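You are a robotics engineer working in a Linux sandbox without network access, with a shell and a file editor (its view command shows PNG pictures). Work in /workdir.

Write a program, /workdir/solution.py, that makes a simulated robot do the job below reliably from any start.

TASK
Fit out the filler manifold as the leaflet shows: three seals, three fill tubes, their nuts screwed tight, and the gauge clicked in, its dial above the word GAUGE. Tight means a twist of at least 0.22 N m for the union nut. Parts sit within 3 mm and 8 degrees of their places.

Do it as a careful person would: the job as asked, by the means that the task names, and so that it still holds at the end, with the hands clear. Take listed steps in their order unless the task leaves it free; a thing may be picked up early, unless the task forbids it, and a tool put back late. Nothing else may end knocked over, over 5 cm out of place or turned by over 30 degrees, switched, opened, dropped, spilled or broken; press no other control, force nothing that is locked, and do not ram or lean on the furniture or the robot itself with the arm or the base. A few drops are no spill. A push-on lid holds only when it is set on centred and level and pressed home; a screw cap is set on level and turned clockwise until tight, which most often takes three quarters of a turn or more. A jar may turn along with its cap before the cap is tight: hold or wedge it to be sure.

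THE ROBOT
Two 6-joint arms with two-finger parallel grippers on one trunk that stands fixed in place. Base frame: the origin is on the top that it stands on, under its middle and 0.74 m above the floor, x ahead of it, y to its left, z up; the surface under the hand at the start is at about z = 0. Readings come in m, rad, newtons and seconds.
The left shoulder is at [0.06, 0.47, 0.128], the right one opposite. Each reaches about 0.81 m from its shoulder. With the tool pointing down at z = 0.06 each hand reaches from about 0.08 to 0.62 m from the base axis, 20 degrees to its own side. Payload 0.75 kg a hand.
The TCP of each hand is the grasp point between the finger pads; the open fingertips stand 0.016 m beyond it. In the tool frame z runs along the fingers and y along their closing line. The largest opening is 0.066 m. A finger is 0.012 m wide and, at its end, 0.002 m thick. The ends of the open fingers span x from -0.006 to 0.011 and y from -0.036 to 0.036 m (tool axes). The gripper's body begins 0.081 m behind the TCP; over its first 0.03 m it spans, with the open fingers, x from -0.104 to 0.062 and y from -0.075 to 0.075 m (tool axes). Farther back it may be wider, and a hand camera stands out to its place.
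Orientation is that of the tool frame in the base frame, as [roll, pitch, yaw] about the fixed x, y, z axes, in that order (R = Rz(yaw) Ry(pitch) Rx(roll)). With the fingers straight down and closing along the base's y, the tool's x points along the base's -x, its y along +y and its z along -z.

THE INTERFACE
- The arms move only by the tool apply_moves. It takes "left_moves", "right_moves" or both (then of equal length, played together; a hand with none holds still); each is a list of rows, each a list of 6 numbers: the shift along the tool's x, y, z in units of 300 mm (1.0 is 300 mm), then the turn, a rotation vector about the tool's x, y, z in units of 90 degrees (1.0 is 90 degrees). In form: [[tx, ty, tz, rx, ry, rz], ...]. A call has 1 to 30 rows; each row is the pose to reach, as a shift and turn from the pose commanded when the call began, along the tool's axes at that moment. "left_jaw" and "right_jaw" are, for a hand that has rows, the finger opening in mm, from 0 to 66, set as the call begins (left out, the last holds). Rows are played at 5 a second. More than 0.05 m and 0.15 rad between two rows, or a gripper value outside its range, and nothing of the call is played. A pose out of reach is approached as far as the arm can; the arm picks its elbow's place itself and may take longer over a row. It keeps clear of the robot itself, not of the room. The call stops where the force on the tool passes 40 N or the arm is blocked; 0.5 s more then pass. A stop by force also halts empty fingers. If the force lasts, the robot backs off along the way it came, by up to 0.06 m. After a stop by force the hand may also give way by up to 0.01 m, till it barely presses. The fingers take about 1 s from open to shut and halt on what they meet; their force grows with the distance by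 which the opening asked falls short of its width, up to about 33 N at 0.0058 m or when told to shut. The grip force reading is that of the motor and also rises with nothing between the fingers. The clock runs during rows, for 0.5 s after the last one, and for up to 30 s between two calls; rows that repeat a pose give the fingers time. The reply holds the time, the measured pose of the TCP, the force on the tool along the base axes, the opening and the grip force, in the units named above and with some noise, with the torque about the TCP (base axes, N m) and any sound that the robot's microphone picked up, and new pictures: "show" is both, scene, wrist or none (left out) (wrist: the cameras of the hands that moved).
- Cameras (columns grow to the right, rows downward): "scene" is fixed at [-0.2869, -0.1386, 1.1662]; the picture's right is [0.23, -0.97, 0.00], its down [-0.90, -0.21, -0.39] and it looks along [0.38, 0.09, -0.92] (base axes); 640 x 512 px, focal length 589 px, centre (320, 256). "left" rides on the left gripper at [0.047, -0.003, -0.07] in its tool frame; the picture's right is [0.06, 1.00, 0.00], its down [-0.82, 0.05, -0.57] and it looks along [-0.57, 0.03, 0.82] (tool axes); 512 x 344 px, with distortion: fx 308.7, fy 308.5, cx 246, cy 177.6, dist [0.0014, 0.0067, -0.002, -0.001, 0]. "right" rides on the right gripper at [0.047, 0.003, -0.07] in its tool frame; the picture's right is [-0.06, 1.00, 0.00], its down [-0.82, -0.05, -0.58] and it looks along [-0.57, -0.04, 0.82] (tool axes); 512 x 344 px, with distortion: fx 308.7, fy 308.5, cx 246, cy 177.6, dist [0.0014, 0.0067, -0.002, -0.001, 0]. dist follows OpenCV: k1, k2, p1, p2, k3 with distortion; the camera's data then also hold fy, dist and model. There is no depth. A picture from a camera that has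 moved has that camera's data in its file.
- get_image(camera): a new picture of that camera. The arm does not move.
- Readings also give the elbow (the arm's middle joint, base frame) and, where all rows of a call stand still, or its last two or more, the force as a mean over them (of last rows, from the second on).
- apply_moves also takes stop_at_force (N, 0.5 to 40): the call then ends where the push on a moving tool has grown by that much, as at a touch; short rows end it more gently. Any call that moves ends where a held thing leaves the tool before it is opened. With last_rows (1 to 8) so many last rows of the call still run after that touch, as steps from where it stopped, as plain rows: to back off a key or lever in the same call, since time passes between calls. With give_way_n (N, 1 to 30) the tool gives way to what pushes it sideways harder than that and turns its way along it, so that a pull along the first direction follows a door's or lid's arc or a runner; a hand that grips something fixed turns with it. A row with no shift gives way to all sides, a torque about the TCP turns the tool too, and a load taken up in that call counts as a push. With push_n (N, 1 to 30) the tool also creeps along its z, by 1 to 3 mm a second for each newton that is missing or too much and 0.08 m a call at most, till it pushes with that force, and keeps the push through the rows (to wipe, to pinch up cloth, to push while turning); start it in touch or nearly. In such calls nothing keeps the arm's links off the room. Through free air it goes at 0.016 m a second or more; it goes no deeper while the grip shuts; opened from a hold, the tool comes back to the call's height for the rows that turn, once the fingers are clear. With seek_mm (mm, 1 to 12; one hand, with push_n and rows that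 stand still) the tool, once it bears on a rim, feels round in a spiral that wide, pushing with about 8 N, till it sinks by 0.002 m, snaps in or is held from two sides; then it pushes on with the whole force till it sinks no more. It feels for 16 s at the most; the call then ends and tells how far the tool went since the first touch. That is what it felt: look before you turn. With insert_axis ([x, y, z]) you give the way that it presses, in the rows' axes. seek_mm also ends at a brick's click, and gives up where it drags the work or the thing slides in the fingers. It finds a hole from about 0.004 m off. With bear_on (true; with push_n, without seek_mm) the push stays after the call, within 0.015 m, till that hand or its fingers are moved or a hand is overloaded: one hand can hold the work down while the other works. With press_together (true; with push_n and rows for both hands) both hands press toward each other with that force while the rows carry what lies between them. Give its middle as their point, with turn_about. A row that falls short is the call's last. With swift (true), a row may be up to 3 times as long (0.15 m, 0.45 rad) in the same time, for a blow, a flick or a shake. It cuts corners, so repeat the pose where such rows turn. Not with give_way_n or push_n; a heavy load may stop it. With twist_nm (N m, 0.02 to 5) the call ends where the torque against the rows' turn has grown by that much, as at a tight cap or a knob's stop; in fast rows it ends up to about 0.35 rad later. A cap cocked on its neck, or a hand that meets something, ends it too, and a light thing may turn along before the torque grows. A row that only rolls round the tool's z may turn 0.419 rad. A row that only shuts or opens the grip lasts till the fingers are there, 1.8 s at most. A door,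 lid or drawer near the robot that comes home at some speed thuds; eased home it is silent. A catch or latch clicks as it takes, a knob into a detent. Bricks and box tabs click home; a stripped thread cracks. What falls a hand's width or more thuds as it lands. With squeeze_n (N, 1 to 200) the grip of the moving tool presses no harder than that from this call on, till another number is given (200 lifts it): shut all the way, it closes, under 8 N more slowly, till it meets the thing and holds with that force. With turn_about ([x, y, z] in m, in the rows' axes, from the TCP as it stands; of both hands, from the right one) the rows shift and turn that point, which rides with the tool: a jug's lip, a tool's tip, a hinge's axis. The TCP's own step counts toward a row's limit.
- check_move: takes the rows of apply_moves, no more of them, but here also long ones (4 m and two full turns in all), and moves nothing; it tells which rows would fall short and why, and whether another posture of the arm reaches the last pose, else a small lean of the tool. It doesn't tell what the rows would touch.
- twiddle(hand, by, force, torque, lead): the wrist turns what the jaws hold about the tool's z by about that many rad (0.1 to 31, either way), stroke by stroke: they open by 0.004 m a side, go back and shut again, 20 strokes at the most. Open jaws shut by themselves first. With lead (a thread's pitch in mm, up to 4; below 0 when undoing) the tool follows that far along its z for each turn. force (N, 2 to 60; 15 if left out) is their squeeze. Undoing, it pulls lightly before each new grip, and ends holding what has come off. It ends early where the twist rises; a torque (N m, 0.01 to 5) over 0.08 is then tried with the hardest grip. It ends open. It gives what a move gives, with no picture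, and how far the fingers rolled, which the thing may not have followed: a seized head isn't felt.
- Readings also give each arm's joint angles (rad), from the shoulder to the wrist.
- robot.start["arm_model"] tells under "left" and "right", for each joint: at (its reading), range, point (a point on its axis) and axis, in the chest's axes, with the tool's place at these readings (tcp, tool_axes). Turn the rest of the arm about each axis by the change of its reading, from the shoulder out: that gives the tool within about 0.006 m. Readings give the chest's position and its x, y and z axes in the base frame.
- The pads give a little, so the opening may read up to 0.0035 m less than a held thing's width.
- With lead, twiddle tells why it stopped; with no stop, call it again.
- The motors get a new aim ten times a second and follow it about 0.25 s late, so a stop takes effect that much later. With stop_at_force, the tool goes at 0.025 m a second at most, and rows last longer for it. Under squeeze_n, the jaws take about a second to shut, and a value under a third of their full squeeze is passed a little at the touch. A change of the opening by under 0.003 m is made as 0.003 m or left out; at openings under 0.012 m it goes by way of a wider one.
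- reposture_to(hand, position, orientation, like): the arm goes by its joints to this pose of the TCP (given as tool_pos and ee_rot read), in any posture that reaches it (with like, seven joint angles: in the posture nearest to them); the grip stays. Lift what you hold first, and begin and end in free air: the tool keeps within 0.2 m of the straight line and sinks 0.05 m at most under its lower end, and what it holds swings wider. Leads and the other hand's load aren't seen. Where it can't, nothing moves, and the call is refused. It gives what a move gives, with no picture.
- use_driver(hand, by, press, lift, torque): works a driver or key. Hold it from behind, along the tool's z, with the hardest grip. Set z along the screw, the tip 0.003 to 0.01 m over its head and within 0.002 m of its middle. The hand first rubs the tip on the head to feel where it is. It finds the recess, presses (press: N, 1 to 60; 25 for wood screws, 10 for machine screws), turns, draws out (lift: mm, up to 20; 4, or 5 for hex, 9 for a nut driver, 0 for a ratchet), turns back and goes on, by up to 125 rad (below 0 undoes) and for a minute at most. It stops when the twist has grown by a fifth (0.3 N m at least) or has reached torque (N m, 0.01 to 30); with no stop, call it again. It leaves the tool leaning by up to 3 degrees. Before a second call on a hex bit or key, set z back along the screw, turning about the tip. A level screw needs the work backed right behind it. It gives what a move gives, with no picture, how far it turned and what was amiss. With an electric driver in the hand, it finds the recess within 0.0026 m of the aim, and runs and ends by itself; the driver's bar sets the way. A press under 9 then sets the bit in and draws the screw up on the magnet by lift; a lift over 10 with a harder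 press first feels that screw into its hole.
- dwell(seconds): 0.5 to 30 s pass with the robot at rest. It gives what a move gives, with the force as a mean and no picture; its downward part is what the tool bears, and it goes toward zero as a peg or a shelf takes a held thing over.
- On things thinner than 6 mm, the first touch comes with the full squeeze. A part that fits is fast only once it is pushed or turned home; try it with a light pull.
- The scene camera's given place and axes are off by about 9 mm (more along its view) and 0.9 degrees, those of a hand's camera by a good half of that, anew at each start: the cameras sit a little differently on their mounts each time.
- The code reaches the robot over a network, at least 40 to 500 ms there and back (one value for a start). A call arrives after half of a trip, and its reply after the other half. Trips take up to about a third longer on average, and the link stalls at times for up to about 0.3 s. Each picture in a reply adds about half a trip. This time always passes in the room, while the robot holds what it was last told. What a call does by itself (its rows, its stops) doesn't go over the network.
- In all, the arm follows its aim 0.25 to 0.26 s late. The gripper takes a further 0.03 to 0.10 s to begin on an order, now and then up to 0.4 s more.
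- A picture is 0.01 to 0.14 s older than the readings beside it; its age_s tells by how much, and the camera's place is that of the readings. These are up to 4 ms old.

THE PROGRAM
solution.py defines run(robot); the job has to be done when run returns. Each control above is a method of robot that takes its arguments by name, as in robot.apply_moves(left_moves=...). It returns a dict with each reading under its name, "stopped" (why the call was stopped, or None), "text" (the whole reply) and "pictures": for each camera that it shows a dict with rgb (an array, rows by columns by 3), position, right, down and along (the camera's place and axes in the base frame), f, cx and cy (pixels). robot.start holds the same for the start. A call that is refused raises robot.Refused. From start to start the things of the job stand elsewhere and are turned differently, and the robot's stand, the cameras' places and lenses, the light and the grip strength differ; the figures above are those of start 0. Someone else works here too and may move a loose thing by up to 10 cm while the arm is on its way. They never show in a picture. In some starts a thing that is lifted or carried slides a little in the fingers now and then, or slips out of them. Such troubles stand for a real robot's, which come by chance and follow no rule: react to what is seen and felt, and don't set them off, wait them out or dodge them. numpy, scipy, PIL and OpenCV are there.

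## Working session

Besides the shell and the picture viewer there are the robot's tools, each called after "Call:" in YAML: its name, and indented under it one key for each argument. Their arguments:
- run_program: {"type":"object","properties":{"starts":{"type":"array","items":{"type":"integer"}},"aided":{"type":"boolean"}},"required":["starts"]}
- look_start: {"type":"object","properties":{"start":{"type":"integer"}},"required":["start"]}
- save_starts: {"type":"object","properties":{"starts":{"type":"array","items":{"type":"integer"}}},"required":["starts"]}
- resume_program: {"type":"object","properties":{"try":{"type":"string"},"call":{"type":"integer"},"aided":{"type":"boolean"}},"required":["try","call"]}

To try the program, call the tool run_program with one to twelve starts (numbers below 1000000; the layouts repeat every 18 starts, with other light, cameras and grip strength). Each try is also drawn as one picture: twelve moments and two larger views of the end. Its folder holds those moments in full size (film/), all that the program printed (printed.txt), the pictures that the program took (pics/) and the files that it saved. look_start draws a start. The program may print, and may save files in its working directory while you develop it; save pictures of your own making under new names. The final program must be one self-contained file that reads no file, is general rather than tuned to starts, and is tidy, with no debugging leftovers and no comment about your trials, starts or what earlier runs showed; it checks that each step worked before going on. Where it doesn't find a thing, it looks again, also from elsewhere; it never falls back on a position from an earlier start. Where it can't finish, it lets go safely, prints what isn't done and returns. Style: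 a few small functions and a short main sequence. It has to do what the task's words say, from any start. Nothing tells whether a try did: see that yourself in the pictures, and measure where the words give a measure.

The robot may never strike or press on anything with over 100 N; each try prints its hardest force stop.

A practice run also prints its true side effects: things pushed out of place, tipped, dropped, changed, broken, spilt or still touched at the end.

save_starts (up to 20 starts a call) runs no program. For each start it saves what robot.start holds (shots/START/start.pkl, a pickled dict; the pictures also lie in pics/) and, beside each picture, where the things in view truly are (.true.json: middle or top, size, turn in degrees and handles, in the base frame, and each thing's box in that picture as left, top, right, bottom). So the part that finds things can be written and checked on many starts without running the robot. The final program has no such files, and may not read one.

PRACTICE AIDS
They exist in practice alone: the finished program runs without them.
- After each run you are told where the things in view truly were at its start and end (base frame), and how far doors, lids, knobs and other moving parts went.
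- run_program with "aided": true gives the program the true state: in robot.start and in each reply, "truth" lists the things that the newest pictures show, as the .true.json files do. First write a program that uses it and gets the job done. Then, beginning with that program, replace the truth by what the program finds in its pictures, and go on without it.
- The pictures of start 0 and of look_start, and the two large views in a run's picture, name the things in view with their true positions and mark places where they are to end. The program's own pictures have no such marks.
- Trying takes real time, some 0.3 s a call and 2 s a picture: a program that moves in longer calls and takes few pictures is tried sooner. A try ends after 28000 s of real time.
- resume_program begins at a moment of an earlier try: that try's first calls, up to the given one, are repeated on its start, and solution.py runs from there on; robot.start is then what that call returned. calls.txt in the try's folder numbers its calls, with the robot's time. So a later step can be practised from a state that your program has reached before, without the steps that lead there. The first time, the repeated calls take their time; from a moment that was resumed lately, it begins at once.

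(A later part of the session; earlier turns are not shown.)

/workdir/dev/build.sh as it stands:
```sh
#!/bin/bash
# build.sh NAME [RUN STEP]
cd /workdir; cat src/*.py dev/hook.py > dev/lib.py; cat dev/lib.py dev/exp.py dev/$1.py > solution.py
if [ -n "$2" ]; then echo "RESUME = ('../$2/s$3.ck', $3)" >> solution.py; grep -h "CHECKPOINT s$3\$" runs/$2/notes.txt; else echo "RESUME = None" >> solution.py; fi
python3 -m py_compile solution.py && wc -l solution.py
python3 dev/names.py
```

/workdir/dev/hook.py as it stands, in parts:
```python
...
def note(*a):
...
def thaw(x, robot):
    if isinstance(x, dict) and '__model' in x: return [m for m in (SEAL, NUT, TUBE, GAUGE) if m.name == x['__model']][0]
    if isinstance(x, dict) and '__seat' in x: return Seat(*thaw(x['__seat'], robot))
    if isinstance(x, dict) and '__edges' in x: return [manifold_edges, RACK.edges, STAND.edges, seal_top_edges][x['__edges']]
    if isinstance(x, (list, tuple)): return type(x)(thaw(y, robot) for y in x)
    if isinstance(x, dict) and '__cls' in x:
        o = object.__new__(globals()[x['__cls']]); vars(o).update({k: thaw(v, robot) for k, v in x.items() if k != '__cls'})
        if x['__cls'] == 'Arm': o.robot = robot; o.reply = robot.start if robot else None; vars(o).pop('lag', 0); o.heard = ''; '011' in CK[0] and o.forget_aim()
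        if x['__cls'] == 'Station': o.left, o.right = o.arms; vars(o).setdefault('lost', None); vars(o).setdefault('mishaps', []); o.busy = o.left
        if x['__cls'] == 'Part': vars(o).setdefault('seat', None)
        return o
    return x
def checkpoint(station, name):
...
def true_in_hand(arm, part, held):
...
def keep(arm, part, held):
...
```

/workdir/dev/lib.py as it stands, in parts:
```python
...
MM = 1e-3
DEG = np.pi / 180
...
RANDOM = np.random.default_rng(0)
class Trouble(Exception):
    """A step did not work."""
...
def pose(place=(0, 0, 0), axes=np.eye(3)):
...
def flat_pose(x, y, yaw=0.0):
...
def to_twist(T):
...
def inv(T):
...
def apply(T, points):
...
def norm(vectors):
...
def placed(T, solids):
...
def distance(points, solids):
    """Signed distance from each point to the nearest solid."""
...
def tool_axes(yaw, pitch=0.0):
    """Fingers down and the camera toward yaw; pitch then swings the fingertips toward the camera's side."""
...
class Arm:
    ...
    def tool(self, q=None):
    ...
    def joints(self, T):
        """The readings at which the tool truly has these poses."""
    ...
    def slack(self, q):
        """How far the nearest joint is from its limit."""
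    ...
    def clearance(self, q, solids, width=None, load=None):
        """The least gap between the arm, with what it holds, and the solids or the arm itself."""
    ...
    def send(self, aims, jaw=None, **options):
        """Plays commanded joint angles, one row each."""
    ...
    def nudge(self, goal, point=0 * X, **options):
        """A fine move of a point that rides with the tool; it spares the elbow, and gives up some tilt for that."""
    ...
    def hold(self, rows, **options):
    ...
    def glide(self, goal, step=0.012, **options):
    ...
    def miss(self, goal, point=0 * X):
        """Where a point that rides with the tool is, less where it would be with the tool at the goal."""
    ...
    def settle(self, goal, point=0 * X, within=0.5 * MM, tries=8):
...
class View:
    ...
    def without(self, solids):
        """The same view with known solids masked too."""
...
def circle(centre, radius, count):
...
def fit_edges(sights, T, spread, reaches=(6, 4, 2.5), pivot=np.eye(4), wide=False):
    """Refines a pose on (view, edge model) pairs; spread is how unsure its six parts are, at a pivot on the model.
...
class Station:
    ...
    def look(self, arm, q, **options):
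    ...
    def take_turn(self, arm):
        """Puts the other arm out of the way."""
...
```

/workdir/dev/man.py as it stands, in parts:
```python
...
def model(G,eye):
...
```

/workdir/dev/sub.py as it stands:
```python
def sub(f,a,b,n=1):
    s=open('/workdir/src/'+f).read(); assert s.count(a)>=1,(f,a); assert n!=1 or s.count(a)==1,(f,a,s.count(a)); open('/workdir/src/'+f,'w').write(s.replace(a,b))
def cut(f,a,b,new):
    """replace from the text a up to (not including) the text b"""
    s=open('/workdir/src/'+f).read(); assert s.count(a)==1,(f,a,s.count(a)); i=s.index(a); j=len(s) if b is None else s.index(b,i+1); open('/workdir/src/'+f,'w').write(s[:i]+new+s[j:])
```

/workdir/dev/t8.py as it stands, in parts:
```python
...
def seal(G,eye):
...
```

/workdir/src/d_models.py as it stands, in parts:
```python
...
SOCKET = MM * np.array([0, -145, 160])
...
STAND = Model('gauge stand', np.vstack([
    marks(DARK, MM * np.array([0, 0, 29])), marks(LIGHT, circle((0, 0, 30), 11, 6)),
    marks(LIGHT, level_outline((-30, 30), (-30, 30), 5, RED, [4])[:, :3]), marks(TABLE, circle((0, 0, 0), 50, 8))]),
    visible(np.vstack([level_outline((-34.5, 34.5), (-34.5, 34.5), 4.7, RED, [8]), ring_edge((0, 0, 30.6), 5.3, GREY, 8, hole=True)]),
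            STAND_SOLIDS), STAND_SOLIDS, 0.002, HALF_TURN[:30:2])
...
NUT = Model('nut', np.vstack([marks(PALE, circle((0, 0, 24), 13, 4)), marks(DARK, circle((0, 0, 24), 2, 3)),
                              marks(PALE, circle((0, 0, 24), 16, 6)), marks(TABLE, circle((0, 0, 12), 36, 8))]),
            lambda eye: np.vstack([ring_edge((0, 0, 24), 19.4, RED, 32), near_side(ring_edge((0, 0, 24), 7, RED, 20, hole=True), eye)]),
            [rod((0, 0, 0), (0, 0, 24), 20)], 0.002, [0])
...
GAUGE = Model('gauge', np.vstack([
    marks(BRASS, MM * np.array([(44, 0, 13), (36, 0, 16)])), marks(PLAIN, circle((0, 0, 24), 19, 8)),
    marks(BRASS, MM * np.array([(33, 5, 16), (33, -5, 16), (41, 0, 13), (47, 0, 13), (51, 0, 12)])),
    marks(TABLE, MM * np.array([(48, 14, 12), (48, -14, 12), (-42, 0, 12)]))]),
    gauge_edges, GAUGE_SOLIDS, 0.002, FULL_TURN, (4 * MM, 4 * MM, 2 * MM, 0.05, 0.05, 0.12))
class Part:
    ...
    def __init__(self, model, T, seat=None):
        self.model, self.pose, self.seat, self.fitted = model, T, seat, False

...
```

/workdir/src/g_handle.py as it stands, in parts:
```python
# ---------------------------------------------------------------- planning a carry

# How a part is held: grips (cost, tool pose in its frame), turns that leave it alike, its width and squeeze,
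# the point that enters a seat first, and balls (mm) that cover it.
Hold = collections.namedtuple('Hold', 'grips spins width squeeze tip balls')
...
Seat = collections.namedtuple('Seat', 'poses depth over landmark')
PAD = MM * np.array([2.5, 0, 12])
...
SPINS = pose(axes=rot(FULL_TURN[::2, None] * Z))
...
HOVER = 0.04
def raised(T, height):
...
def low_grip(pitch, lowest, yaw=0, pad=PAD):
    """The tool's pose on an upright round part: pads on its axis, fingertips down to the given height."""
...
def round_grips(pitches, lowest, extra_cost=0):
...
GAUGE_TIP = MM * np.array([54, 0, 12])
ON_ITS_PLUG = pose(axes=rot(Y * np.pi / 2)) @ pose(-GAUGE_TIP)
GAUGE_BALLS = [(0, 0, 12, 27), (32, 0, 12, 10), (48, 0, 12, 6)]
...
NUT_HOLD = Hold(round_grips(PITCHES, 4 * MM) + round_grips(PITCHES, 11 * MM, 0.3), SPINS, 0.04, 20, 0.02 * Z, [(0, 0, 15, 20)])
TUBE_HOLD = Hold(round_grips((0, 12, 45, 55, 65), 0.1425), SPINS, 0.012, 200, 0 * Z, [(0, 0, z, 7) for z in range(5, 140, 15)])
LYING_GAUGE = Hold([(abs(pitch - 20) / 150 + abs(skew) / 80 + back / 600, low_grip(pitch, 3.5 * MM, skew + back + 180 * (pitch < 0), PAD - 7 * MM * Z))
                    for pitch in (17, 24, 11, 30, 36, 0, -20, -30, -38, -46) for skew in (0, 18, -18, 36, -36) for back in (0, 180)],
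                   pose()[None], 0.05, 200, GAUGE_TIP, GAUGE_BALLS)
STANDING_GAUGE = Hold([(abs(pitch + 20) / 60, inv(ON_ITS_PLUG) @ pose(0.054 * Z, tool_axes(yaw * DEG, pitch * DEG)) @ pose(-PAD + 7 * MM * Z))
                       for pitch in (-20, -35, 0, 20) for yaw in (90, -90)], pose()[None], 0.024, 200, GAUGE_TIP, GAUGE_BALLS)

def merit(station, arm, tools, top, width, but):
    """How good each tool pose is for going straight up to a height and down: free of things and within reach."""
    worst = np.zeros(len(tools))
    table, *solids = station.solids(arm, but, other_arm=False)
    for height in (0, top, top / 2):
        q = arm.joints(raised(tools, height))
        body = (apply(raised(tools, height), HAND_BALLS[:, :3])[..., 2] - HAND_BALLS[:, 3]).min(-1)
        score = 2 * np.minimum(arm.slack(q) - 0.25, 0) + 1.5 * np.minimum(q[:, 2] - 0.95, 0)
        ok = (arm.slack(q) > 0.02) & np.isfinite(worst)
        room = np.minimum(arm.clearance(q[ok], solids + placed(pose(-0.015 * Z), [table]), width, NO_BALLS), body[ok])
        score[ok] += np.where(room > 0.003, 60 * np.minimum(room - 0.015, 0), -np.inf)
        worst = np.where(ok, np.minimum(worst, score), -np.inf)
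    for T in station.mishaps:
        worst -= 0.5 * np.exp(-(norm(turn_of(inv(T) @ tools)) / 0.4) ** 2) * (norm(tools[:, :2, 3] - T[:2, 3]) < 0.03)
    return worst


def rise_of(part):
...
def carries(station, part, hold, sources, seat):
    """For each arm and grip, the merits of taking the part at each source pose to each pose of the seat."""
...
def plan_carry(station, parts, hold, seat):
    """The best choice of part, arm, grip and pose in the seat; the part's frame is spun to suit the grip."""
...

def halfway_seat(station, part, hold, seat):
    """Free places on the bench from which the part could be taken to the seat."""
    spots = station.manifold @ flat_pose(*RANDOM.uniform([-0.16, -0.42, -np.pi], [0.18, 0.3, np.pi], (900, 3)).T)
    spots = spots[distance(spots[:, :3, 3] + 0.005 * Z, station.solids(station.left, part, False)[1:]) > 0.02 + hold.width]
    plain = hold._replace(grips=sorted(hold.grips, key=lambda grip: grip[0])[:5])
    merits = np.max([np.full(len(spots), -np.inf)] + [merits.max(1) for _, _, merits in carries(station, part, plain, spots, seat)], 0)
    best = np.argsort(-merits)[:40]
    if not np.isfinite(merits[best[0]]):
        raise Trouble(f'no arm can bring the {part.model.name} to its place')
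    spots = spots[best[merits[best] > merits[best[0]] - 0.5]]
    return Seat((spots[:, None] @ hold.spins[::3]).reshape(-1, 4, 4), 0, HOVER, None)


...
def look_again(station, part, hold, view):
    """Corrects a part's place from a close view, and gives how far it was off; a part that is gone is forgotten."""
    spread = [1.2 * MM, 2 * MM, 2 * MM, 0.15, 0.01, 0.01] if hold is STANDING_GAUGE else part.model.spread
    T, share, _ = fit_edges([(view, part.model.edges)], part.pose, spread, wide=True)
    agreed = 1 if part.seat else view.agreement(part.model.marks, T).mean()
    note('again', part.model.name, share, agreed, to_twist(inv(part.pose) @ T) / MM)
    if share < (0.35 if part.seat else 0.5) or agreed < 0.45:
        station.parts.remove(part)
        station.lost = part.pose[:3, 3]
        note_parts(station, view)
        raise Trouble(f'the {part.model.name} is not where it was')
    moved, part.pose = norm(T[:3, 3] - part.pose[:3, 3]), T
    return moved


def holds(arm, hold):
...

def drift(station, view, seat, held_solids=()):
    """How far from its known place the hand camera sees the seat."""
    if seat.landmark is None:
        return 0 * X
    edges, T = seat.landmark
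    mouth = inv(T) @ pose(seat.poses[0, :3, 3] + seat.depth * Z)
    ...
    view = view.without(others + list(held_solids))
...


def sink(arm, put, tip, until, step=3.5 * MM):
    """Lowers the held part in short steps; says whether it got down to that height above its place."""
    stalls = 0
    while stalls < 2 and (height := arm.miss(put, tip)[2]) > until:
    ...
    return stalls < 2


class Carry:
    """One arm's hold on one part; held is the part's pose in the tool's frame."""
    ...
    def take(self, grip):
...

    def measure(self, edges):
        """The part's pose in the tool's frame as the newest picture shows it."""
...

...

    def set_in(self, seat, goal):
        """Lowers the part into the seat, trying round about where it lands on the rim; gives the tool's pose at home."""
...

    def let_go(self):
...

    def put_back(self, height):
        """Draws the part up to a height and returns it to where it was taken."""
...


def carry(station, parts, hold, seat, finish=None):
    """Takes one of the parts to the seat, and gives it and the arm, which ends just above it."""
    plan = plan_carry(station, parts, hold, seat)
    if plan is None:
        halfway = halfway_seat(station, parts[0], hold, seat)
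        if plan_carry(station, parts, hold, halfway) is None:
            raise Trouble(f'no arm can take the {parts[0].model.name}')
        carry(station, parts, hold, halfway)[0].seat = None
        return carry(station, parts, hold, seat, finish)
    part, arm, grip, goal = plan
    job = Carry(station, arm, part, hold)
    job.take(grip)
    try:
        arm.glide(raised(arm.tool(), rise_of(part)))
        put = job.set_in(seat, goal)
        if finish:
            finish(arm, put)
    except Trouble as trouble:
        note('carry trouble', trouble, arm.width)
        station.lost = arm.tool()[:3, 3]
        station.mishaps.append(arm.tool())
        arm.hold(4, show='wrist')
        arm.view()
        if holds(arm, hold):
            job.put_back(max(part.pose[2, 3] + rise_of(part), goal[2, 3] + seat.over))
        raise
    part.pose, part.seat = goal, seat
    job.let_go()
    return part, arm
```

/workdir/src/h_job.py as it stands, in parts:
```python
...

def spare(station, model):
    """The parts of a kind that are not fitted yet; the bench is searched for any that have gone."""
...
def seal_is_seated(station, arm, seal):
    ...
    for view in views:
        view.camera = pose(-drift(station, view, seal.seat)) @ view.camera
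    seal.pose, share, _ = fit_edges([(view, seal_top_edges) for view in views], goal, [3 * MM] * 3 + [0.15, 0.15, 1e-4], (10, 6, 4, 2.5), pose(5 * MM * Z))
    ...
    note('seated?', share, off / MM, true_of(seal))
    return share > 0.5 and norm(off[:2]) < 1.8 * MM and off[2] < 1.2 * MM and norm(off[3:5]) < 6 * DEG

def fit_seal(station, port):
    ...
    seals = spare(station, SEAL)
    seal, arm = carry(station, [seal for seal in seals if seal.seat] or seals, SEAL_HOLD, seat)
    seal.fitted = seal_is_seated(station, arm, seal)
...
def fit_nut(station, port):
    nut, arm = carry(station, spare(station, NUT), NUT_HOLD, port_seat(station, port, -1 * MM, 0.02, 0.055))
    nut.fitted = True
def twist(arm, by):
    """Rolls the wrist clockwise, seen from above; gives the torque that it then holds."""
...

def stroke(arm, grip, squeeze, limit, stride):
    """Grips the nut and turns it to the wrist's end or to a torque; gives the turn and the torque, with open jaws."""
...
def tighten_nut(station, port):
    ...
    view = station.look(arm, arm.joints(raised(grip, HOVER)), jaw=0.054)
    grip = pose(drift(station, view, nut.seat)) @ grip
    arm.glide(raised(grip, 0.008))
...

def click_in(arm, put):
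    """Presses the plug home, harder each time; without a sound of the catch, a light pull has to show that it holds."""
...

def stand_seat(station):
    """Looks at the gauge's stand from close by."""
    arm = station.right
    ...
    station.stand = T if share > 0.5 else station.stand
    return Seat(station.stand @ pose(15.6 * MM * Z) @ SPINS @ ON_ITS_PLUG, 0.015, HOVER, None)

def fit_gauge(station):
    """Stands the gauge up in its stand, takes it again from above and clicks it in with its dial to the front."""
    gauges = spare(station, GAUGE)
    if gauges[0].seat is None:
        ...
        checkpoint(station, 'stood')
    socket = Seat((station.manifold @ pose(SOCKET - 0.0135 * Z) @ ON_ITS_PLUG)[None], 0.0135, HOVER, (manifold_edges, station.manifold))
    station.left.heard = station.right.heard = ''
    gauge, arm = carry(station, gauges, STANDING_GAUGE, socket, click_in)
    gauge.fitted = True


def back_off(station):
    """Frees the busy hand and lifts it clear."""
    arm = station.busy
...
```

```bash
cd /workdir; cat > /tmp/p.py <<'E'
import sys; sys.path.insert(0,'dev')
from sub import *
G='g_handle.py'; H='h_job.py'; D='d_models.py'
sub(G,"TUBE_HOLD = Hold(round_grips((0, 12, 45, 55, 65), 0.1425), SPINS,","TUBE_HOLD = Hold([(abs(pitch - 64) / 60, low_grip(pitch, 0.1425)) for pitch in (64, 57, 71, 78)], SPINS,")
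cut(G,"STANDING_GAUGE = Hold(","\n\ndef merit","""STANDING_GAUGE = Hold([(abs(pitch + 38) / 60, inv(ON_ITS_PLUG) @ pose(0.054 * Z, tool_axes(yaw * DEG, pitch * DEG)) @ pose(-PAD + 7 * MM * Z))
                       for pitch in (-38, -30, -46) for yaw in (90, -90)], pose()[None], 0.024, 200, GAUGE_TIP, GAUGE_BALLS)
""")
cut(G,"def halfway_seat","\n\n# ------",'''def good_sources(station, part, hold, poses, seat):
    """Those of the poses from which the part could best be taken to the seat."""
    plain = hold._replace(grips=sorted(hold.grips, key=lambda grip: grip[0])[:6])
    merits = np.max([np.full(len(poses), -np.inf)] + [merits.max(1) for _, _, merits in carries(station, part, plain, poses, seat)], 0)
    best = np.argsort(-merits)[:40]
    if not np.isfinite(merits[best[0]]):
        raise Trouble(f'no arm can bring the {part.model.name} to its place')
    return poses[best[merits[best] > merits[best[0]] - 0.4]]


def halfway_seat(station, part, hold, seat):
    """Free places on the bench from which the part could be taken to the seat."""
    spots = station.manifold @ flat_pose(*RANDOM.uniform([-0.16, -0.42, -np.pi], [0.18, 0.3, np.pi], (900, 3)).T)
    spots = spots[distance(spots[:, :3, 3] + 0.005 * Z, station.solids(station.left, part, False)[1:]) > 0.02 + hold.width]
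    return Seat((good_sources(station, part, hold, spots, seat)[:, None] @ hold.spins[::3]).reshape(-1, 4, 4), 0, HOVER, None)
''')
cut(G,"def drift(","\n\ndef sink",'''def drift(station, views, seat):
    """How far from its known place the hand camera sees the seat."""
    if seat.landmark is None:
        return 0 * X
    edges, T = seat.landmark
    mouth = inv(T) @ pose(seat.poses[0, :3, 3] + seat.depth * Z)
    others = [solid for part in station.parts if norm(part.pose[:3, 3] - T[:3, 3]) > 5 * MM for solid in part.solids()]
    seen, share, covariance = fit_edges([(view.without(others), edges) for view in views], T, [0.8 * MM, 0.8 * MM, 0.15 * MM] + [0.003] * 3, (4, 3, 2.5), mouth)
    shift = (seen @ mouth - T @ mouth)[:3, 3]
    note('drift', share, shift / MM, np.sqrt(np.diag(covariance))[:3] / MM)
    return shift * (share > 0.55 and norm(shift) < 2 * MM)
''')
cut(G,"    def measure(self","    def set_in",'''    def measure(self):
        """Finds the part's pose in the tool's frame from the newest picture; gives the picture with the part masked."""
        arm, held, view, best = self.arm, self.held, self.arm.view(), 0.33
        if not holds(arm, self.hold):
            raise Trouble(f'the {self.part.model.name} slipped out')
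        edges, shares = whole_tube_edges if self.hold is TUBE_HOLD else self.part.model.edges, []
        for slide, wide in ((1, False), (1, True), (3, True)):
            spread = [3 * MM * slide, 0.7 * MM, 3 * MM * slide, 0.015, 0.05 * slide, 0.015]
            T, share, _ = fit_edges([(view, edges)], arm.tool() @ held, spread, (8, 4, 2.5), inv(held) @ pose(PAD), wide)
            shares.append(round(float(share), 2))
            if share > best + 0.07:
                self.held, best = inv(arm.tool()) @ T, share
            if best > 0.85:
                break
        note('in hand', shares, to_twist(pose(-PAD) @ self.held @ inv(held) @ pose(PAD)) / MM, 'w', arm.width, 'TRUE', true_in_hand(arm, self.part, self.held), keep(arm, self.part, held))
        self.bear()
        return view.without(placed(arm.tool() @ self.held, self.part.model.solids))

    def bear(self):
        balls = MM * np.array(self.hold.balls)
        self.arm.load = np.c_[apply(self.held, balls[:, :3]), balls[:, 3]]

    def sight_tip(self, over):
        """Measures a held tube beside its seat, where its far end shows against the bare bench."""
        station, arm = self.station, self.arm
        tools = pose(np.vstack([circle((0, 0, 0), radius, 12) for radius in (50, 70, 90, 120)])) @ over
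        eyes, tips = (tools @ arm.eye)[:, None, :3, 3], (tools @ self.held)[:, None, :3, 3]
        behind = tips + (tips - eyes) * tips[..., 2:] / (eyes - tips)[..., 2:] * np.linspace(0, 1, 12)[:, None]
        q, solids = arm.joints(tools), station.solids(arm)
        bare = np.minimum(distance(behind, solids[1:]).min(1), 0.03)
        good = (arm.slack(q) > 0.03) & (arm.clearance(q, solids) > 0.012)
        station.look(arm, q[np.argmax(np.where(good, 100 * bare - norm(q - arm.joints(over)), -np.inf))])
        return self.measure()

    def aim(self, seat, goal):
        """Brings the part over the seat and measures both, anew if it has slid; gives the tool's pose at which it would be home."""
        station, arm = self.station, self.arm
        for _ in range(3):
            views = [self.sight_tip(raised(goal @ inv(self.held), seat.over))] if self.hold is TUBE_HOLD else []
            before = self.held
            station.look(arm, arm.joints(raised(goal @ inv(self.held), seat.over)))
            views.append(self.measure())
            slide = to_twist(pose(-PAD) @ self.held @ inv(before) @ pose(PAD))
            if norm(slide[:3]) < 2 * MM and norm(slide[3:]) < 2.5 * DEG:
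                self.held = before if self.hold is TUBE_HOLD else self.held
                break
        return pose(drift(station, views, seat)) @ goal @ inv(self.held)

''')
sub(G,"        station.parts.remove(part)\n\n    def measure","        self.bear()\n        station.parts.remove(part)\n\n    def measure")
cut(G,"def carry(station",None,'''def carry(station, parts, hold, seat, finish=None):
    """Takes one of the parts to the seat, and gives it and the arm, which ends just above it."""
    plan = plan_carry(station, parts, hold, seat)
    if plan is None:
        raise Trouble(f'no arm can carry the {parts[0].model.name}')
    part, arm, grip, goal = plan
    job = Carry(station, arm, part, hold)
    job.take(grip)
    try:
        arm.glide(raised(arm.tool(), rise_of(part)))
        put = job.set_in(seat, goal)
        if finish:
            finish(arm, put)
    except Trouble as trouble:
        note('carry trouble', trouble, arm.width)
        job.give_up(seat, goal)
        raise
    part.pose, part.seat = goal, seat if seat.landmark else None
    job.let_go()
    return part, arm


def bring(station, parts, hold, seat):
    """Carries a part to the seat, by way of a free place on the bench where no grip serves for the whole way."""
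    if plan_carry(station, parts, hold, seat) is None:
        parts = [carry(station, parts, hold, halfway_seat(station, parts[0], hold, seat))[0]]
    return carry(station, parts, hold, seat)
''')
cut(G,"    def put_back","\n\ndef carry",'''    def give_up(self, seat, goal):
        """Returns the part to where it was taken; one that has slipped out is expected in the seat that it was over."""
        station, arm, part = self.station, self.arm, self.part
        arm.hold(4, show='wrist')
        arm.view()
        now = arm.tool() @ self.held
        station.lost = now[:3, 3]
        if holds(arm, self.hold):
            station.mishaps.append(arm.tool())
            height = max(part.pose[2, 3] + rise_of(part), goal[2, 3] + seat.over)
            arm.glide(raised(arm.tool(), max(height - now[2, 3], 0)), step=0.006)
            self.set_in(part.seat or Seat(part.pose[None], 0, HOVER, None), part.pose)
            return self.let_go()
        if seat.landmark and norm((now - goal)[:2, 3]) < 0.015:
            part.pose, part.seat = goal, seat
        if part.seat and norm((now - part.pose)[:2, 3]) < 0.015:
            station.parts.append(part)
''')
# job
sub(H,"pose(-drift(station, view, seal.seat))","pose(-drift(station, [view], seal.seat))")
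sub(H,"norm(off[:2]) < 1.8 * MM and off[2] < 1.2 * MM and norm(off[3:5]) < 6 * DEG","norm(off[:2]) < 2.2 * MM and off[2] < 1.7 * MM and norm(off[3:5]) < 6.5 * DEG")
sub(H,"seal, arm = carry(","seal, arm = bring(")
sub(H,"nut, arm = carry(","nut, arm = bring(")
sub(H,"pose(drift(station, view, nut.seat))","pose(drift(station, [view], nut.seat))")
cut(H,"def stroke(","def click_in",'''def stroke(arm, grip, squeeze, stride, most, limit):
    """Grips the nut and turns it in strides, up to an angle or a torque; gives both, with open jaws."""
    arm.settle(grip, PAD * Z, 0.8 * MM, 5)
    arm.hold(7, jaw=0, squeeze_n=squeeze)
    if not holds(arm, NUT_HOLD):
        raise Trouble('the fingers missed the nut')
    arm.nudge(raised(arm.tool(), -MM), PAD * Z, push=2)
    first, torque, log = arm.q[5], 0, []
    most = min(most, 2.6 + first * arm.side)
    for _ in range(count := int(most / stride) + 1):
        torque = twist(arm, most / count / (1 if torque < 0.2 else 2))
        log.append((torque, round(float(norm(arm.miss(grip, PAD * Z)[:2])) / MM, 1)))
        if torque >= limit:
            break
    arm.send(np.r_[arm.aim[:5], arm.q[5]][None])
    arm.hold(4, jaw=0.054)
    note('stroke', abs(arm.q[5] - first), log)
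    return abs(arm.q[5] - first), torque


def tighten_nut(station, port):
    """Runs the nut down most of its thread with a light grip, then on in small steps with a firm one until it is tight."""
    nut = min((part for part in station.parts if part.model is NUT), key=lambda part: norm(part.pose[:3, 3] - apply(station.manifold, port[None])))
    tools = nut.pose @ SPINS @ low_grip(0, 4 * MM, pad=PAD * [0.3, 0, 1])
    arm = max(station.arms, key=lambda arm: np.median(merit(station, arm, tools, HOVER, 0.054, nut)))
    grip = tools[np.argmin(np.abs(arm.joints(tools)[:, 5] - 2.65 * arm.side))]
    station.take_turn(arm)
    view = station.look(arm, arm.joints(raised(grip, HOVER)), jaw=0.054)
    grip = pose(drift(station, [view], nut.seat)) @ grip
    arm.glide(raised(grip, 0.008))
    torque = 0
    for _ in range(10):
        free = 0.93 * THREAD - nut.turned
        firm = free < 0.3 or torque >= 0.2
        turn, torque = stroke(arm, raised(grip, -6 * MM * min(nut.turned / THREAD, 1)), *((200, 0.08, 2.6, TIGHT) if firm else (18, 1.3, free, 0.2)))
        nut.turned += turn
        if firm and torque >= TIGHT:
            break
        for _ in range(2):
            twist(arm, -turn / 2)
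    else:
        raise Trouble('the nut did not get tight')
    note('tight', nut.turned / 2 / np.pi, torque)
    arm.glide(raised(arm.tool(), HOVER + 0.01), rest=2, show='wrist')
    arm.view()


''')
sub(H,"def spare(station","""# The union nut's thread is three turns long; the torque that counts as tight allows for the friction in its reading.
THREAD = 6 * np.pi
TIGHT = 0.42


def spare(station""")
sub(D,"self.model, self.pose, self.seat, self.fitted = model, T, seat, False","self.model, self.pose, self.seat, self.fitted, self.turned = model, T, seat, False, 0")
sub(H,"def stand_seat(station):\n    \"\"\"Looks at the gauge's stand from close by.\"\"\"","def stand_seat(station, gauge, socket):\n    \"\"\"Looks at the stand from close by; gives the gauge's poses in it from which it can be taken on to the socket.\"\"\"")
sub(H,"    return Seat(station.stand @ pose(15.6 * MM * Z) @ SPINS @ ON_ITS_PLUG, 0.015, HOVER, None)","    poses = good_sources(station, gauge, STANDING_GAUGE, station.stand @ pose(15.6 * MM * Z) @ SPINS @ ON_ITS_PLUG, socket)\n    return Seat(poses, 0.015, HOVER, (STAND.edges, station.stand))")
cut(H,"    gauges = spare(station, GAUGE)","    station.left.heard",'''    socket = Seat((station.manifold @ pose(SOCKET - 0.0135 * Z) @ ON_ITS_PLUG)[None], 0.0135, HOVER, (manifold_edges, station.manifold))
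    gauges = spare(station, GAUGE)
    if gauges[0].seat is None:
        gauges = [bring(station, gauges, LYING_GAUGE, stand_seat(station, gauges[0], socket))[0]]
        checkpoint(station, 'stood')
    elif plan_carry(station, gauges, STANDING_GAUGE, socket) is None:
        gauges = [carry(station, gauges, STANDING_GAUGE, stand_seat(station, gauges[0], socket))[0]]
''')
E
python3 /tmp/p.py && sed -i "s/if x\['__cls'\] == 'Part': vars(o).setdefault('seat', None)/if x['__cls'] == 'Part': vars(o).setdefault('seat', None); vars(o).setdefault('turned', 0)/" dev/hook.py && dev/build.sh full; cat dev/exp.py | head -30
```

```text
1672 solution.py
def truth(name):
    return [(np.round(np.array(t['centre']) / MM).astype(int).tolist(), t['tilt'], t['yaw']) for t in ROBOT[0].truth if t['name'] == name]
```

Call:
run_program:
  starts: [12,19,34,27,35,11,33,20,8,10,14,15]
  aided: true

```text
start 12: the program ran to its end; ended at 509 s after 182 calls; force stops 0; side effects: none; picture: runs/029_start12/film.png
truly, at the start (base frame, m): tube seal middle [0.378, -0.026, 0.005], turned 30.0 degrees; fill tube middle [0.135, 0.26, 0.089], turned -90.0 degrees; tube seal middle [0.313, -0.094, 0.005], turned -101.0 degrees; fill tube middle [0.2, 0.26, 0.089], turned -90.0 degrees; tube seal middle [0.393, -0.124, 0.005], turned -141.0 degrees; fill tube middle [0.265, 0.26, 0.089], turned -90.0 degrees; union nut middle [0.268, 0.174, 0.012], turned 148.0 degrees; union nut middle [0.188, -0.299, 0.012], turned 11.0 degrees; union nut middle [0.108, -0.039, 0.012], turned -173.0 degrees; pressure gauge middle [0.299, -0.156, 0.012], turned 79.0 degrees; leaflet middle [0.464, -0.424, 0.133], turned -90.0 degrees
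truly, at the end (base frame, m): tube seal middle [0.21, 0.065, 0.153], turned 50.0 degrees; fill tube middle [0.209, -0.01, 0.106], turned -120.0 degrees; fill tube middle [0.203, 0.257, 0.089], turned -101.0 degrees; fill tube middle [0.21, -0.085, 0.106], turned -86.0 degrees; union nut middle [0.268, 0.174, 0.012], turned 148.0 degrees; union nut middle [0.188, -0.299, 0.012], turned 11.0 degrees; union nut middle [0.108, -0.039, 0.012], turned -173.0 degrees; pressure gauge middle [0.299, -0.156, 0.012], turned 79.0 degrees; leaflet middle [0.464, -0.424, 0.133], turned -90.0 degrees
Not done: the tube of head 1 no tube was found

start 19: the program ran to its end; ended at 1497 s after 916 calls; force stops 2, the hardest at 40 N; side effects: none; picture: runs/029_start19/film.png
truly, at the start (base frame, m): tube seal middle [0.011, 0.093, 0.005], turned -125.0 degrees; fill tube middle [0.135, 0.26, 0.089], turned -90.0 degrees; tube seal middle [0.059, 0.063, 0.005], turned 86.0 degrees; fill tube middle [0.2, 0.26, 0.089], turned -90.0 degrees; tube seal middle [0.296, 0.189, 0.005], turned -47.0 degrees; fill tube middle [0.265, 0.26, 0.089], turned -90.0 degrees; union nut middle [0.246, -0.269, 0.012], turned -145.0 degrees; union nut middle [0.139, -0.018, 0.012], turned -118.0 degrees; union nut middle [0.037, -0.169, 0.012], turned 139.0 degrees; pressure gauge middle [0.323, -0.131, 0.012], turned -63.0 degrees; leaflet middle [0.514, -0.374, 0.133], turned -89.0 degrees
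truly, at the end (base frame, m): fill tube middle [0.21, 0.065, 0.105], turned -96.0 degrees; fill tube middle [0.21, -0.01, 0.106], turned -84.0 degrees; fill tube middle [0.21, -0.085, 0.105], turned -95.0 degrees; union nut middle [0.21, -0.085, 0.155], turned -140.0 degrees; union nut middle [0.223, -0.057, 0.156], turned 149.0 degrees; union nut middle [0.21, 0.065, 0.155], turned 126.0 degrees; pressure gauge middle [0.323, -0.131, 0.012], turned -63.0 degrees; leaflet middle [0.514, -0.374, 0.133], turned -89.0 degrees
Not done: tightening the nut of head 2 the fingers missed the nut

start 34: the program ran to its end; ended at 1384 s after 613 calls; force stops 0; side effects: none; picture: runs/029_start34/film.png
truly, at the start (base frame, m): tube seal middle [0.404, 0.215, 0.005], turned -71.0 degrees; fill tube middle [0.135, 0.31, 0.089], turned -90.0 degrees; tube seal middle [0.117, 0.185, 0.005], turned 85.0 degrees; fill tube middle [0.2, 0.31, 0.089], turned -90.0 degrees; tube seal middle [0.325, 0.079, 0.005], turned -1.0 degrees; fill tube middle [0.265, 0.31, 0.089], turned -90.0 degrees; union nut middle [0.094, 0.028, 0.012], turned 108.0 degrees; union nut middle [0.365, -0.083, 0.012], turned 41.0 degrees; union nut middle [0.242, -0.219, 0.012], turned 38.0 degrees; pressure gauge middle [0.348, -0.217, 0.012], turned 8.0 degrees; leaflet middle [0.511, -0.357, 0.133], turned -90.0 degrees
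truly, at the end (base frame, m): fill tube middle [0.21, 0.115, 0.105], turned -88.0 degrees; tube seal middle [0.21, 0.04, 0.153], turned 91.0 degrees; fill tube middle [0.21, 0.04, 0.106], turned -118.0 degrees; fill tube middle [0.21, -0.035, 0.105], turned -110.0 degrees; union nut middle [0.21, 0.115, 0.155], turned 115.0 degrees; union nut middle [0.21, -0.035, 0.155], turned 30.0 degrees; pressure gauge middle [0.348, -0.217, 0.012], turned 8.0 degrees; leaflet middle [0.511, -0.357, 0.133], turned -90.0 degrees
Not done: setting the nut of head 2 no nut was found

start 27: the program ran to its end; ended at 814 s after 433 calls; force stops 0; side effects: none; picture: runs/029_start27/film.png
truly, at the start (base frame, m): tube seal middle [0.156, 0.101, 0.005], turned -96.0 degrees; fill tube middle [-0.015, 0.31, 0.089], turned -90.0 degrees; tube seal middle [0.174, 0.224, 0.005], turned -129.0 degrees; fill tube middle [0.05, 0.31, 0.089], turned -90.0 degrees; tube seal middle [0.165, 0.039, 0.005], turned -141.0 degrees; fill tube middle [0.115, 0.31, 0.089], turned -90.0 degrees; union nut middle [0.027, -0.25, 0.012], turned 36.0 degrees; union nut middle [0.175, -0.092, 0.012], turned 123.0 degrees; union nut middle [0.123, -0.239, 0.012], turned -104.0 degrees; pressure gauge middle [-0.124, -0.131, 0.012], turned 72.0 degrees; leaflet middle [0.346, -0.319, 0.133], turned -87.0 degrees
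truly, at the end (base frame, m): fill tube middle [0.06, 0.115, 0.105], turned -62.0 degrees; union nut middle [0.027, -0.25, 0.012], turned 36.0 degrees; union nut middle [0.06, 0.115, 0.155], turned 91.0 degrees; pressure gauge middle [-0.124, -0.131, 0.012], turned 72.0 degrees; leaflet middle [0.346, -0.319, 0.133], turned -87.0 degrees
Not done: tightening the nut of head 3 the right arm was held up: out of reach

start 35: the program ran to its end; ended at 1290 s after 695 calls; force stops 0; side effects: none; picture: runs/029_start35/film.png
truly, at the start (base frame, m): tube seal middle [0.063, 0.111, 0.005], turned 160.0 degrees; fill tube middle [0.135, 0.26, 0.089], turned -90.0 degrees; tube seal middle [0.37, -0.003, 0.005], turned -80.0 degrees; fill tube middle [0.2, 0.26, 0.089], turned -90.0 degrees; tube seal middle [0.351, 0.042, 0.005], turned -3.0 degrees; fill tube middle [0.265, 0.26, 0.089], turned -90.0 degrees; union nut middle [0.18, -0.349, 0.012], turned -82.0 degrees; union nut middle [0.093, -0.123, 0.012], turned 1.0 degrees; union nut middle [0.313, -0.097, 0.012], turned 0.0 degrees; pressure gauge middle [0.307, -0.325, 0.012], turned 57.0 degrees; leaflet middle [0.5, -0.35, 0.133], turned -92.0 degrees
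truly, at the end (base frame, m): fill tube middle [0.21, -0.085, 0.105], turned -122.0 degrees; fill tube middle [0.21, -0.01, 0.105], turned -134.0 degrees; fill tube middle [0.21, 0.065, 0.105], turned -96.0 degrees; union nut middle [0.21, -0.01, 0.155], turned -67.0 degrees; union nut middle [0.21, 0.065, 0.155], turned 7.0 degrees; union nut middle [0.21, -0.085, 0.155], turned -5.0 degrees; pressure gauge middle [0.21, -0.155, 0.186], turned -89.0 degrees; leaflet middle [0.5, -0.35, 0.133], turned -92.0 degrees

start 11: the program ran to its end; ended at 1257 s after 604 calls; force stops 0; side effects: none; picture: runs/029_start11/film.png
truly, at the start (base frame, m): tube seal middle [0.347, 0.102, 0.005], turned -58.0 degrees; fill tube middle [0.135, 0.26, 0.089], turned -90.0 degrees; tube seal middle [0.038, -0.31, 0.005], turned 170.0 degrees; fill tube middle [0.2, 0.26, 0.089], turned -90.0 degrees; tube seal middle [0.095, -0.17, 0.005], turned -84.0 degrees; fill tube middle [0.265, 0.26, 0.089], turned -90.0 degrees; union nut middle [0.344, -0.059, 0.012], turned 91.0 degrees; union nut middle [0.102, 0.018, 0.012], turned 67.0 degrees; union nut middle [0.249, -0.272, 0.012], turned -7.0 degrees; pressure gauge middle [0.403, -0.074, 0.012], turned 96.0 degrees; leaflet middle [0.513, -0.373, 0.133], turned -91.0 degrees
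truly, at the end (base frame, m): fill tube middle [0.21, -0.085, 0.105], turned -129.0 degrees; fill tube middle [0.21, 0.065, 0.105], turned -121.0 degrees; fill tube middle [0.21, -0.011, 0.105], turned -91.0 degrees; union nut middle [0.21, -0.085, 0.155], turned 98.0 degrees; union nut middle [0.21, 0.065, 0.155], turned 35.0 degrees; union nut middle [0.21, -0.01, 0.155], turned 12.0 degrees; pressure gauge middle [0.21, -0.155, 0.186], turned -88.0 degrees; leaflet middle [0.513, -0.373, 0.133], turned -91.0 degrees

start 33: the program ran to its end; ended at 1043 s after 612 calls; force stops 0; side effects: none; picture: runs/029_start33/film.png
truly, at the start (base frame, m): tube seal middle [0.042, -0.153, 0.005], turned 31.0 degrees; fill tube middle [0.135, 0.26, 0.089], turned -90.0 degrees; tube seal middle [0.128, -0.091, 0.005], turned 67.0 degrees; fill tube middle [0.2, 0.26, 0.089], turned -90.0 degrees; tube seal middle [0.065, -0.297, 0.005], turned -118.0 degrees; fill tube middle [0.265, 0.26, 0.089], turned -90.0 degrees; union nut middle [0.204, -0.315, 0.012], turned -164.0 degrees; union nut middle [0.187, -0.248, 0.012], turned 168.0 degrees; union nut middle [0.422, -0.01, 0.012], turned -64.0 degrees; pressure gauge middle [0.219, -0.449, 0.012], turned -37.0 degrees; leaflet middle [0.481, -0.416, 0.133], turned -83.0 degrees
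truly, at the end (base frame, m): fill tube middle [0.21, -0.084, 0.105], turned -142.0 degrees; fill tube middle [0.21, -0.01, 0.105], turned -131.0 degrees; fill tube middle [0.21, 0.065, 0.105], turned -128.0 degrees; union nut middle [0.21, -0.085, 0.155], turned -158.0 degrees; union nut middle [0.21, -0.01, 0.155], turned 165.0 degrees; union nut middle [0.21, 0.065, 0.155], turned -88.0 degrees; pressure gauge middle [0.21, -0.155, 0.186], turned -88.0 degrees; leaflet middle [0.481, -0.416, 0.133], turned -83.0 degrees

start 20: the program ran to its end; ended at 1153 s after 634 calls; force stops 0; side effects: none; picture: runs/029_start20/film.png
truly, at the start (base frame, m): tube seal middle [0.081, 0.121, 0.005], turned -116.0 degrees; fill tube middle [0.135, 0.26, 0.089], turned -90.0 degrees; tube seal middle [0.38, 0.16, 0.005], turned -41.0 degrees; fill tube middle [0.2, 0.26, 0.089], turned -90.0 degrees; tube seal middle [0.012, 0.136, 0.005], turned -128.0 degrees; fill tube middle [0.265, 0.26, 0.089], turned -90.0 degrees; union nut middle [0.335, -0.156, 0.012], turned 70.0 degrees; union nut middle [0.36, 0.032, 0.012], turned -130.0 degrees; union nut middle [-0.001, -0.309, 0.012], turned -171.0 degrees; pressure gauge middle [0.111, -0.147, 0.012], turned -55.0 degrees; leaflet middle [0.489, -0.379, 0.133], turned -87.0 degrees
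truly, at the end (base frame, m): tube seal middle [0.21, -0.085, 0.153], turned -142.0 degrees; fill tube middle [0.21, -0.085, 0.105], turned -123.0 degrees; fill tube middle [0.21, -0.01, 0.105], turned -125.0 degrees; tube seal middle [0.21, -0.01, 0.153], turned -93.0 degrees; fill tube middle [0.21, 0.065, 0.105], turned -127.0 degrees; union nut middle [0.21, -0.085, 0.155], turned 71.0 degrees; union nut middle [0.21, 0.065, 0.155], turned -156.0 degrees; union nut middle [0.21, -0.01, 0.155], turned 134.0 degrees; pressure gauge middle [0.21, -0.155, 0.186], turned -88.0 degrees; leaflet middle [0.489, -0.379, 0.133], turned -87.0 degrees

start 8: the program ran to its end; ended at 1433 s after 701 calls; force stops 0; side effects: none; picture: runs/029_start8/film.png
truly, at the start (base frame, m): tube seal middle [0.311, 0.097, 0.005], turned -148.0 degrees; fill tube middle [0.135, 0.26, 0.089], turned -90.0 degrees; tube seal middle [0.381, 0.287, 0.005], turned 87.0 degrees; fill tube middle [0.2, 0.26, 0.089], turned -90.0 degrees; tube seal middle [0.11, -0.081, 0.005], turned -112.0 degrees; fill tube middle [0.265, 0.26, 0.089], turned -90.0 degrees; union nut middle [0.094, -0.169, 0.012], turned 89.0 degrees; union nut middle [0.378, -0.056, 0.012], turned 133.0 degrees; union nut middle [0.03, -0.284, 0.012], turned 62.0 degrees; leaflet middle [0.507, -0.332, 0.133], turned -87.0 degrees
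truly, at the end (base frame, m): fill tube middle [0.21, -0.085, 0.105], turned -124.0 degrees; tube seal middle [0.21, -0.01, 0.153], turned 42.0 degrees; fill tube middle [0.21, -0.01, 0.105], turned -123.0 degrees; fill tube middle [0.21, 0.065, 0.105], turned -115.0 degrees; union nut middle [0.21, -0.085, 0.155], turned 54.0 degrees; union nut middle [0.21, 0.065, 0.155], turned 101.0 degrees; union nut middle [0.21, -0.01, 0.155], turned 20.0 degrees; pressure gauge middle [0.203, -0.435, 0.012], turned -161.0 degrees; leaflet middle [0.507, -0.332, 0.133], turned -87.0 degrees
Not done: the gauge no arm can carry the gauge

start 10: the program ran to its end; ended at 1161 s after 611 calls; force stops 0; side effects: none; picture: runs/029_start10/film.png
truly, at the start (base frame, m): tube seal middle [0.362, -0.129, 0.005], turned 23.0 degrees; fill tube middle [0.135, 0.26, 0.089], turned -90.0 degrees; tube seal middle [0.167, -0.254, 0.005], turned -1.0 degrees; fill tube middle [0.2, 0.26, 0.089], turned -90.0 degrees; tube seal middle [0.351, -0.075, 0.005], turned 74.0 degrees; fill tube middle [0.265, 0.26, 0.089], turned -90.0 degrees; union nut middle [0.311, 0.095, 0.012], turned -83.0 degrees; union nut middle [0.257, -0.291, 0.012], turned -41.0 degrees; union nut middle [0.044, -0.238, 0.012], turned 175.0 degrees; pressure gauge middle [0.352, -0.243, 0.012], turned -58.0 degrees; leaflet middle [0.51, -0.389, 0.133], turned -92.0 degrees
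truly, at the end (base frame, m): fill tube middle [0.21, -0.01, 0.105], turned -132.0 degrees; fill tube middle [0.21, 0.065, 0.105], turned -113.0 degrees; fill tube middle [0.21, -0.085, 0.105], turned -85.0 degrees; union nut middle [0.21, 0.065, 0.155], turned -106.0 degrees; union nut middle [0.21, -0.085, 0.155], turned -23.0 degrees; union nut middle [0.21, -0.01, 0.155], turned 140.0 degrees; pressure gauge middle [0.21, -0.155, 0.186], turned -89.0 degrees; leaflet middle [0.51, -0.389, 0.133], turned -92.0 degrees

start 14: the program ran to its end; ended at 967 s after 542 calls; force stops 0; side effects: none; picture: runs/029_start14/film.png
truly, at the start (base frame, m): tube seal middle [0.012, -0.175, 0.005], turned 16.0 degrees; fill tube middle [0.135, 0.26, 0.089], turned -90.0 degrees; tube seal middle [0.275, 0.176, 0.005], turned -74.0 degrees; fill tube middle [0.2, 0.26, 0.089], turned -90.0 degrees; tube seal middle [0.129, -0.349, 0.005], turned 120.0 degrees; fill tube middle [0.265, 0.26, 0.089], turned -90.0 degrees; union nut middle [0.201, -0.301, 0.012], turned -86.0 degrees; union nut middle [0.13, -0.211, 0.012], turned -7.0 degrees; union nut middle [0.106, -0.1, 0.012], turned -145.0 degrees; pressure gauge middle [0.287, -0.219, 0.012], turned -2.0 degrees; leaflet middle [0.457, -0.382, 0.133], turned -86.0 degrees
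truly, at the end (base frame, m): fill tube middle [0.21, -0.01, 0.105], turned -132.0 degrees; tube seal middle [0.21, -0.011, 0.153], turned -62.0 degrees; fill tube middle [0.21, 0.065, 0.105], turned -109.0 degrees; fill tube middle [0.21, -0.085, 0.105], turned -84.0 degrees; union nut middle [0.21, -0.01, 0.155], turned -78.0 degrees; union nut middle [0.21, -0.085, 0.155], turned -31.0 degrees; union nut middle [0.21, 0.065, 0.155], turned -138.0 degrees; pressure gauge middle [0.21, -0.155, 0.186], turned -88.0 degrees; leaflet middle [0.457, -0.382, 0.133], turned -86.0 degrees

start 15: the program ran to its end; ended at 544 s after 261 calls; force stops 0; side effects: none; picture: runs/029_start15/film.png
truly, at the start (base frame, m): tube seal middle [0.042, -0.153, 0.005], turned 31.0 degrees; fill tube middle [0.135, 0.26, 0.089], turned -90.0 degrees; tube seal middle [0.128, -0.091, 0.005], turned 67.0 degrees; fill tube middle [0.2, 0.26, 0.089], turned -90.0 degrees; tube seal middle [0.065, -0.297, 0.005], turned -118.0 degrees; fill tube middle [0.265, 0.26, 0.089], turned -90.0 degrees; union nut middle [0.204, -0.315, 0.012], turned -164.0 degrees; union nut middle [0.187, -0.248, 0.012], turned 168.0 degrees; union nut middle [0.422, -0.01, 0.012], turned -64.0 degrees; pressure gauge middle [0.219, -0.449, 0.012], turned -37.0 degrees; leaflet middle [0.481, -0.416, 0.133], turned -83.0 degrees
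truly, at the end (base frame, m): tube seal middle [0.21, -0.085, 0.153], turned 9.0 degrees; fill tube middle [0.214, 0.252, 0.06], turned -90.0 degrees; tube seal middle [0.209, 0.066, 0.153], turned 88.0 degrees; fill tube middle [0.21, -0.011, 0.106], turned -89.0 degrees; tube seal middle [0.21, -0.01, 0.153], turned -140.0 degrees; fill tube middle [0.21, -0.086, 0.106], turned -91.0 degrees; union nut middle [0.204, -0.315, 0.012], turned -164.0 degrees; union nut middle [0.187, -0.248, 0.012], turned 168.0 degrees; union nut middle [0.422, -0.01, 0.012], turned -64.0 degrees; pressure gauge middle [0.219, -0.449, 0.012], turned -37.0 degrees; leaflet middle [0.481, -0.416, 0.133], turned -83.0 degrees
Not done: the tube of head 1 no tube was found
```

```bash
cd /workdir; cat > dev/tr.sh <<'E'
#!/bin/bash
for r in runs/$1*; do echo "## ${r#runs/}: $(grep -E 'TROUBLE|landed|carry trouble|Traceback' $r/notes.txt | sed -E 's/ \[.*\]$//; s/TROUBLE //; s/the (left|right) arm was held up: stopped in row//; s/; the commanded.*//; s/\(the readings.*//; s/landed on the rim/RIM/' | grep -v 'carry trouble' | cut -c1-75 | head -${2:-14} | tr '\n' ';')"; done
E
chmod +x dev/tr.sh; dev/tr.sh 029
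```

```text
## 029_start10: [91] fit_seal the seal is not where it was;[156] RIM;[197] RIM;[211] RIM;
## 029_start11: [62] fit_seal the seal did not sit in its recess;[103] fit_seal the right arm fell short;[195] RIM;[204] RIM;[235] fit_nut  5 (left hand): the held thing left the tool;
## 029_start12: [115] RIM;[167] fit_tube  7 (left hand): the held thing left the tool;[171] fit_tube the tube is not where it was;[173] fit_tube no tube was found;[175] fit_tube no tube was found;[177] fit_tube no tube was found;[179] fit_tube no tube was found;
## 029_start14: 
## 029_start15: [134] RIM;[153] fit_tube the tube stuck on its way in;[247] fit_tube the tube stuck on its way in;[249] fit_tube no tube was found;[251] fit_tube no tube was found;[253] fit_tube no tube was found;[255] fit_tube no tube was found;[257] fit_tube no tube was found;
## 029_start19: [136] fit_tube the tube stuck on its way in;[154] RIM;[211] RIM;[221] RIM;[232] RIM;[242] RIM;[250] RIM;[258] RIM;[290] fit_nut  4 (right hand): the held thing left the tool;[520] fit_nut  4 (right hand): the held thing left the tool;[555] RIM;[564] RIM;[573] RIM;[588] RIM;
## 029_start20: [120] RIM;[134] RIM;[175] RIM;[183] RIM;[464] fit_nut the right arm fell short;[474] fit_nut the right arm fell short;[601] RIM;
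## 029_start27: [155] RIM;[166] RIM;[175] RIM;[215] RIM;[225] RIM;[235] RIM;[377] tighten_nut the right arm was held up: out of reach;[386] tighten_nut the right arm was held up: out of reach;[396] tighten_nut the right arm was held up: out of reach;[408] tighten_nut the right arm was held up: out of reach;[419] tighten_nut the right arm was held up: out of reach;[429] tighten_nut the right arm was held up: out of reach;
## 029_start33: [115] RIM;[154] RIM;[191] RIM;[201] RIM;[444] RIM;
## 029_start34: [117] RIM;[153] fit_tube the tube stuck on its way in;[197] RIM;[205] RIM;[217] RIM;[369] fit_nut  6 (right hand): the held thing left the tool;[379] fit_nut the nut is not where it was;[515] fit_nut the nut is not where it was;[520] fit_nut the nut is not where it was;[526] fit_nut the nut is not where it was;[552] fit_nut no nut was found;[578] fit_nut the nut is not where it was;[610] fit_nut no nut was found;
## 029_start35: [191] RIM;[204] RIM;[218] RIM;[229] RIM;[241] RIM;[250] RIM;[490] fit_nut  5 (right hand): the held thing left the tool;[501] fit_nut the right arm fell short;[513] fit_nut the right arm fell short;[523] fit_nut the right arm fell short;
## 029_start8: [131] RIM;[139] RIM;[183] RIM;[191] RIM;[205] RIM;[218] RIM;[231] RIM;[241] RIM;[251] RIM;[269] fit_tube the tube did not go in;[559] RIM;[681] fit_gauge  9 (right hand): the held thing left the tool;[685] fit_gauge no arm can carry the gauge;[688] fit_gauge no arm can carry the gauge;
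```

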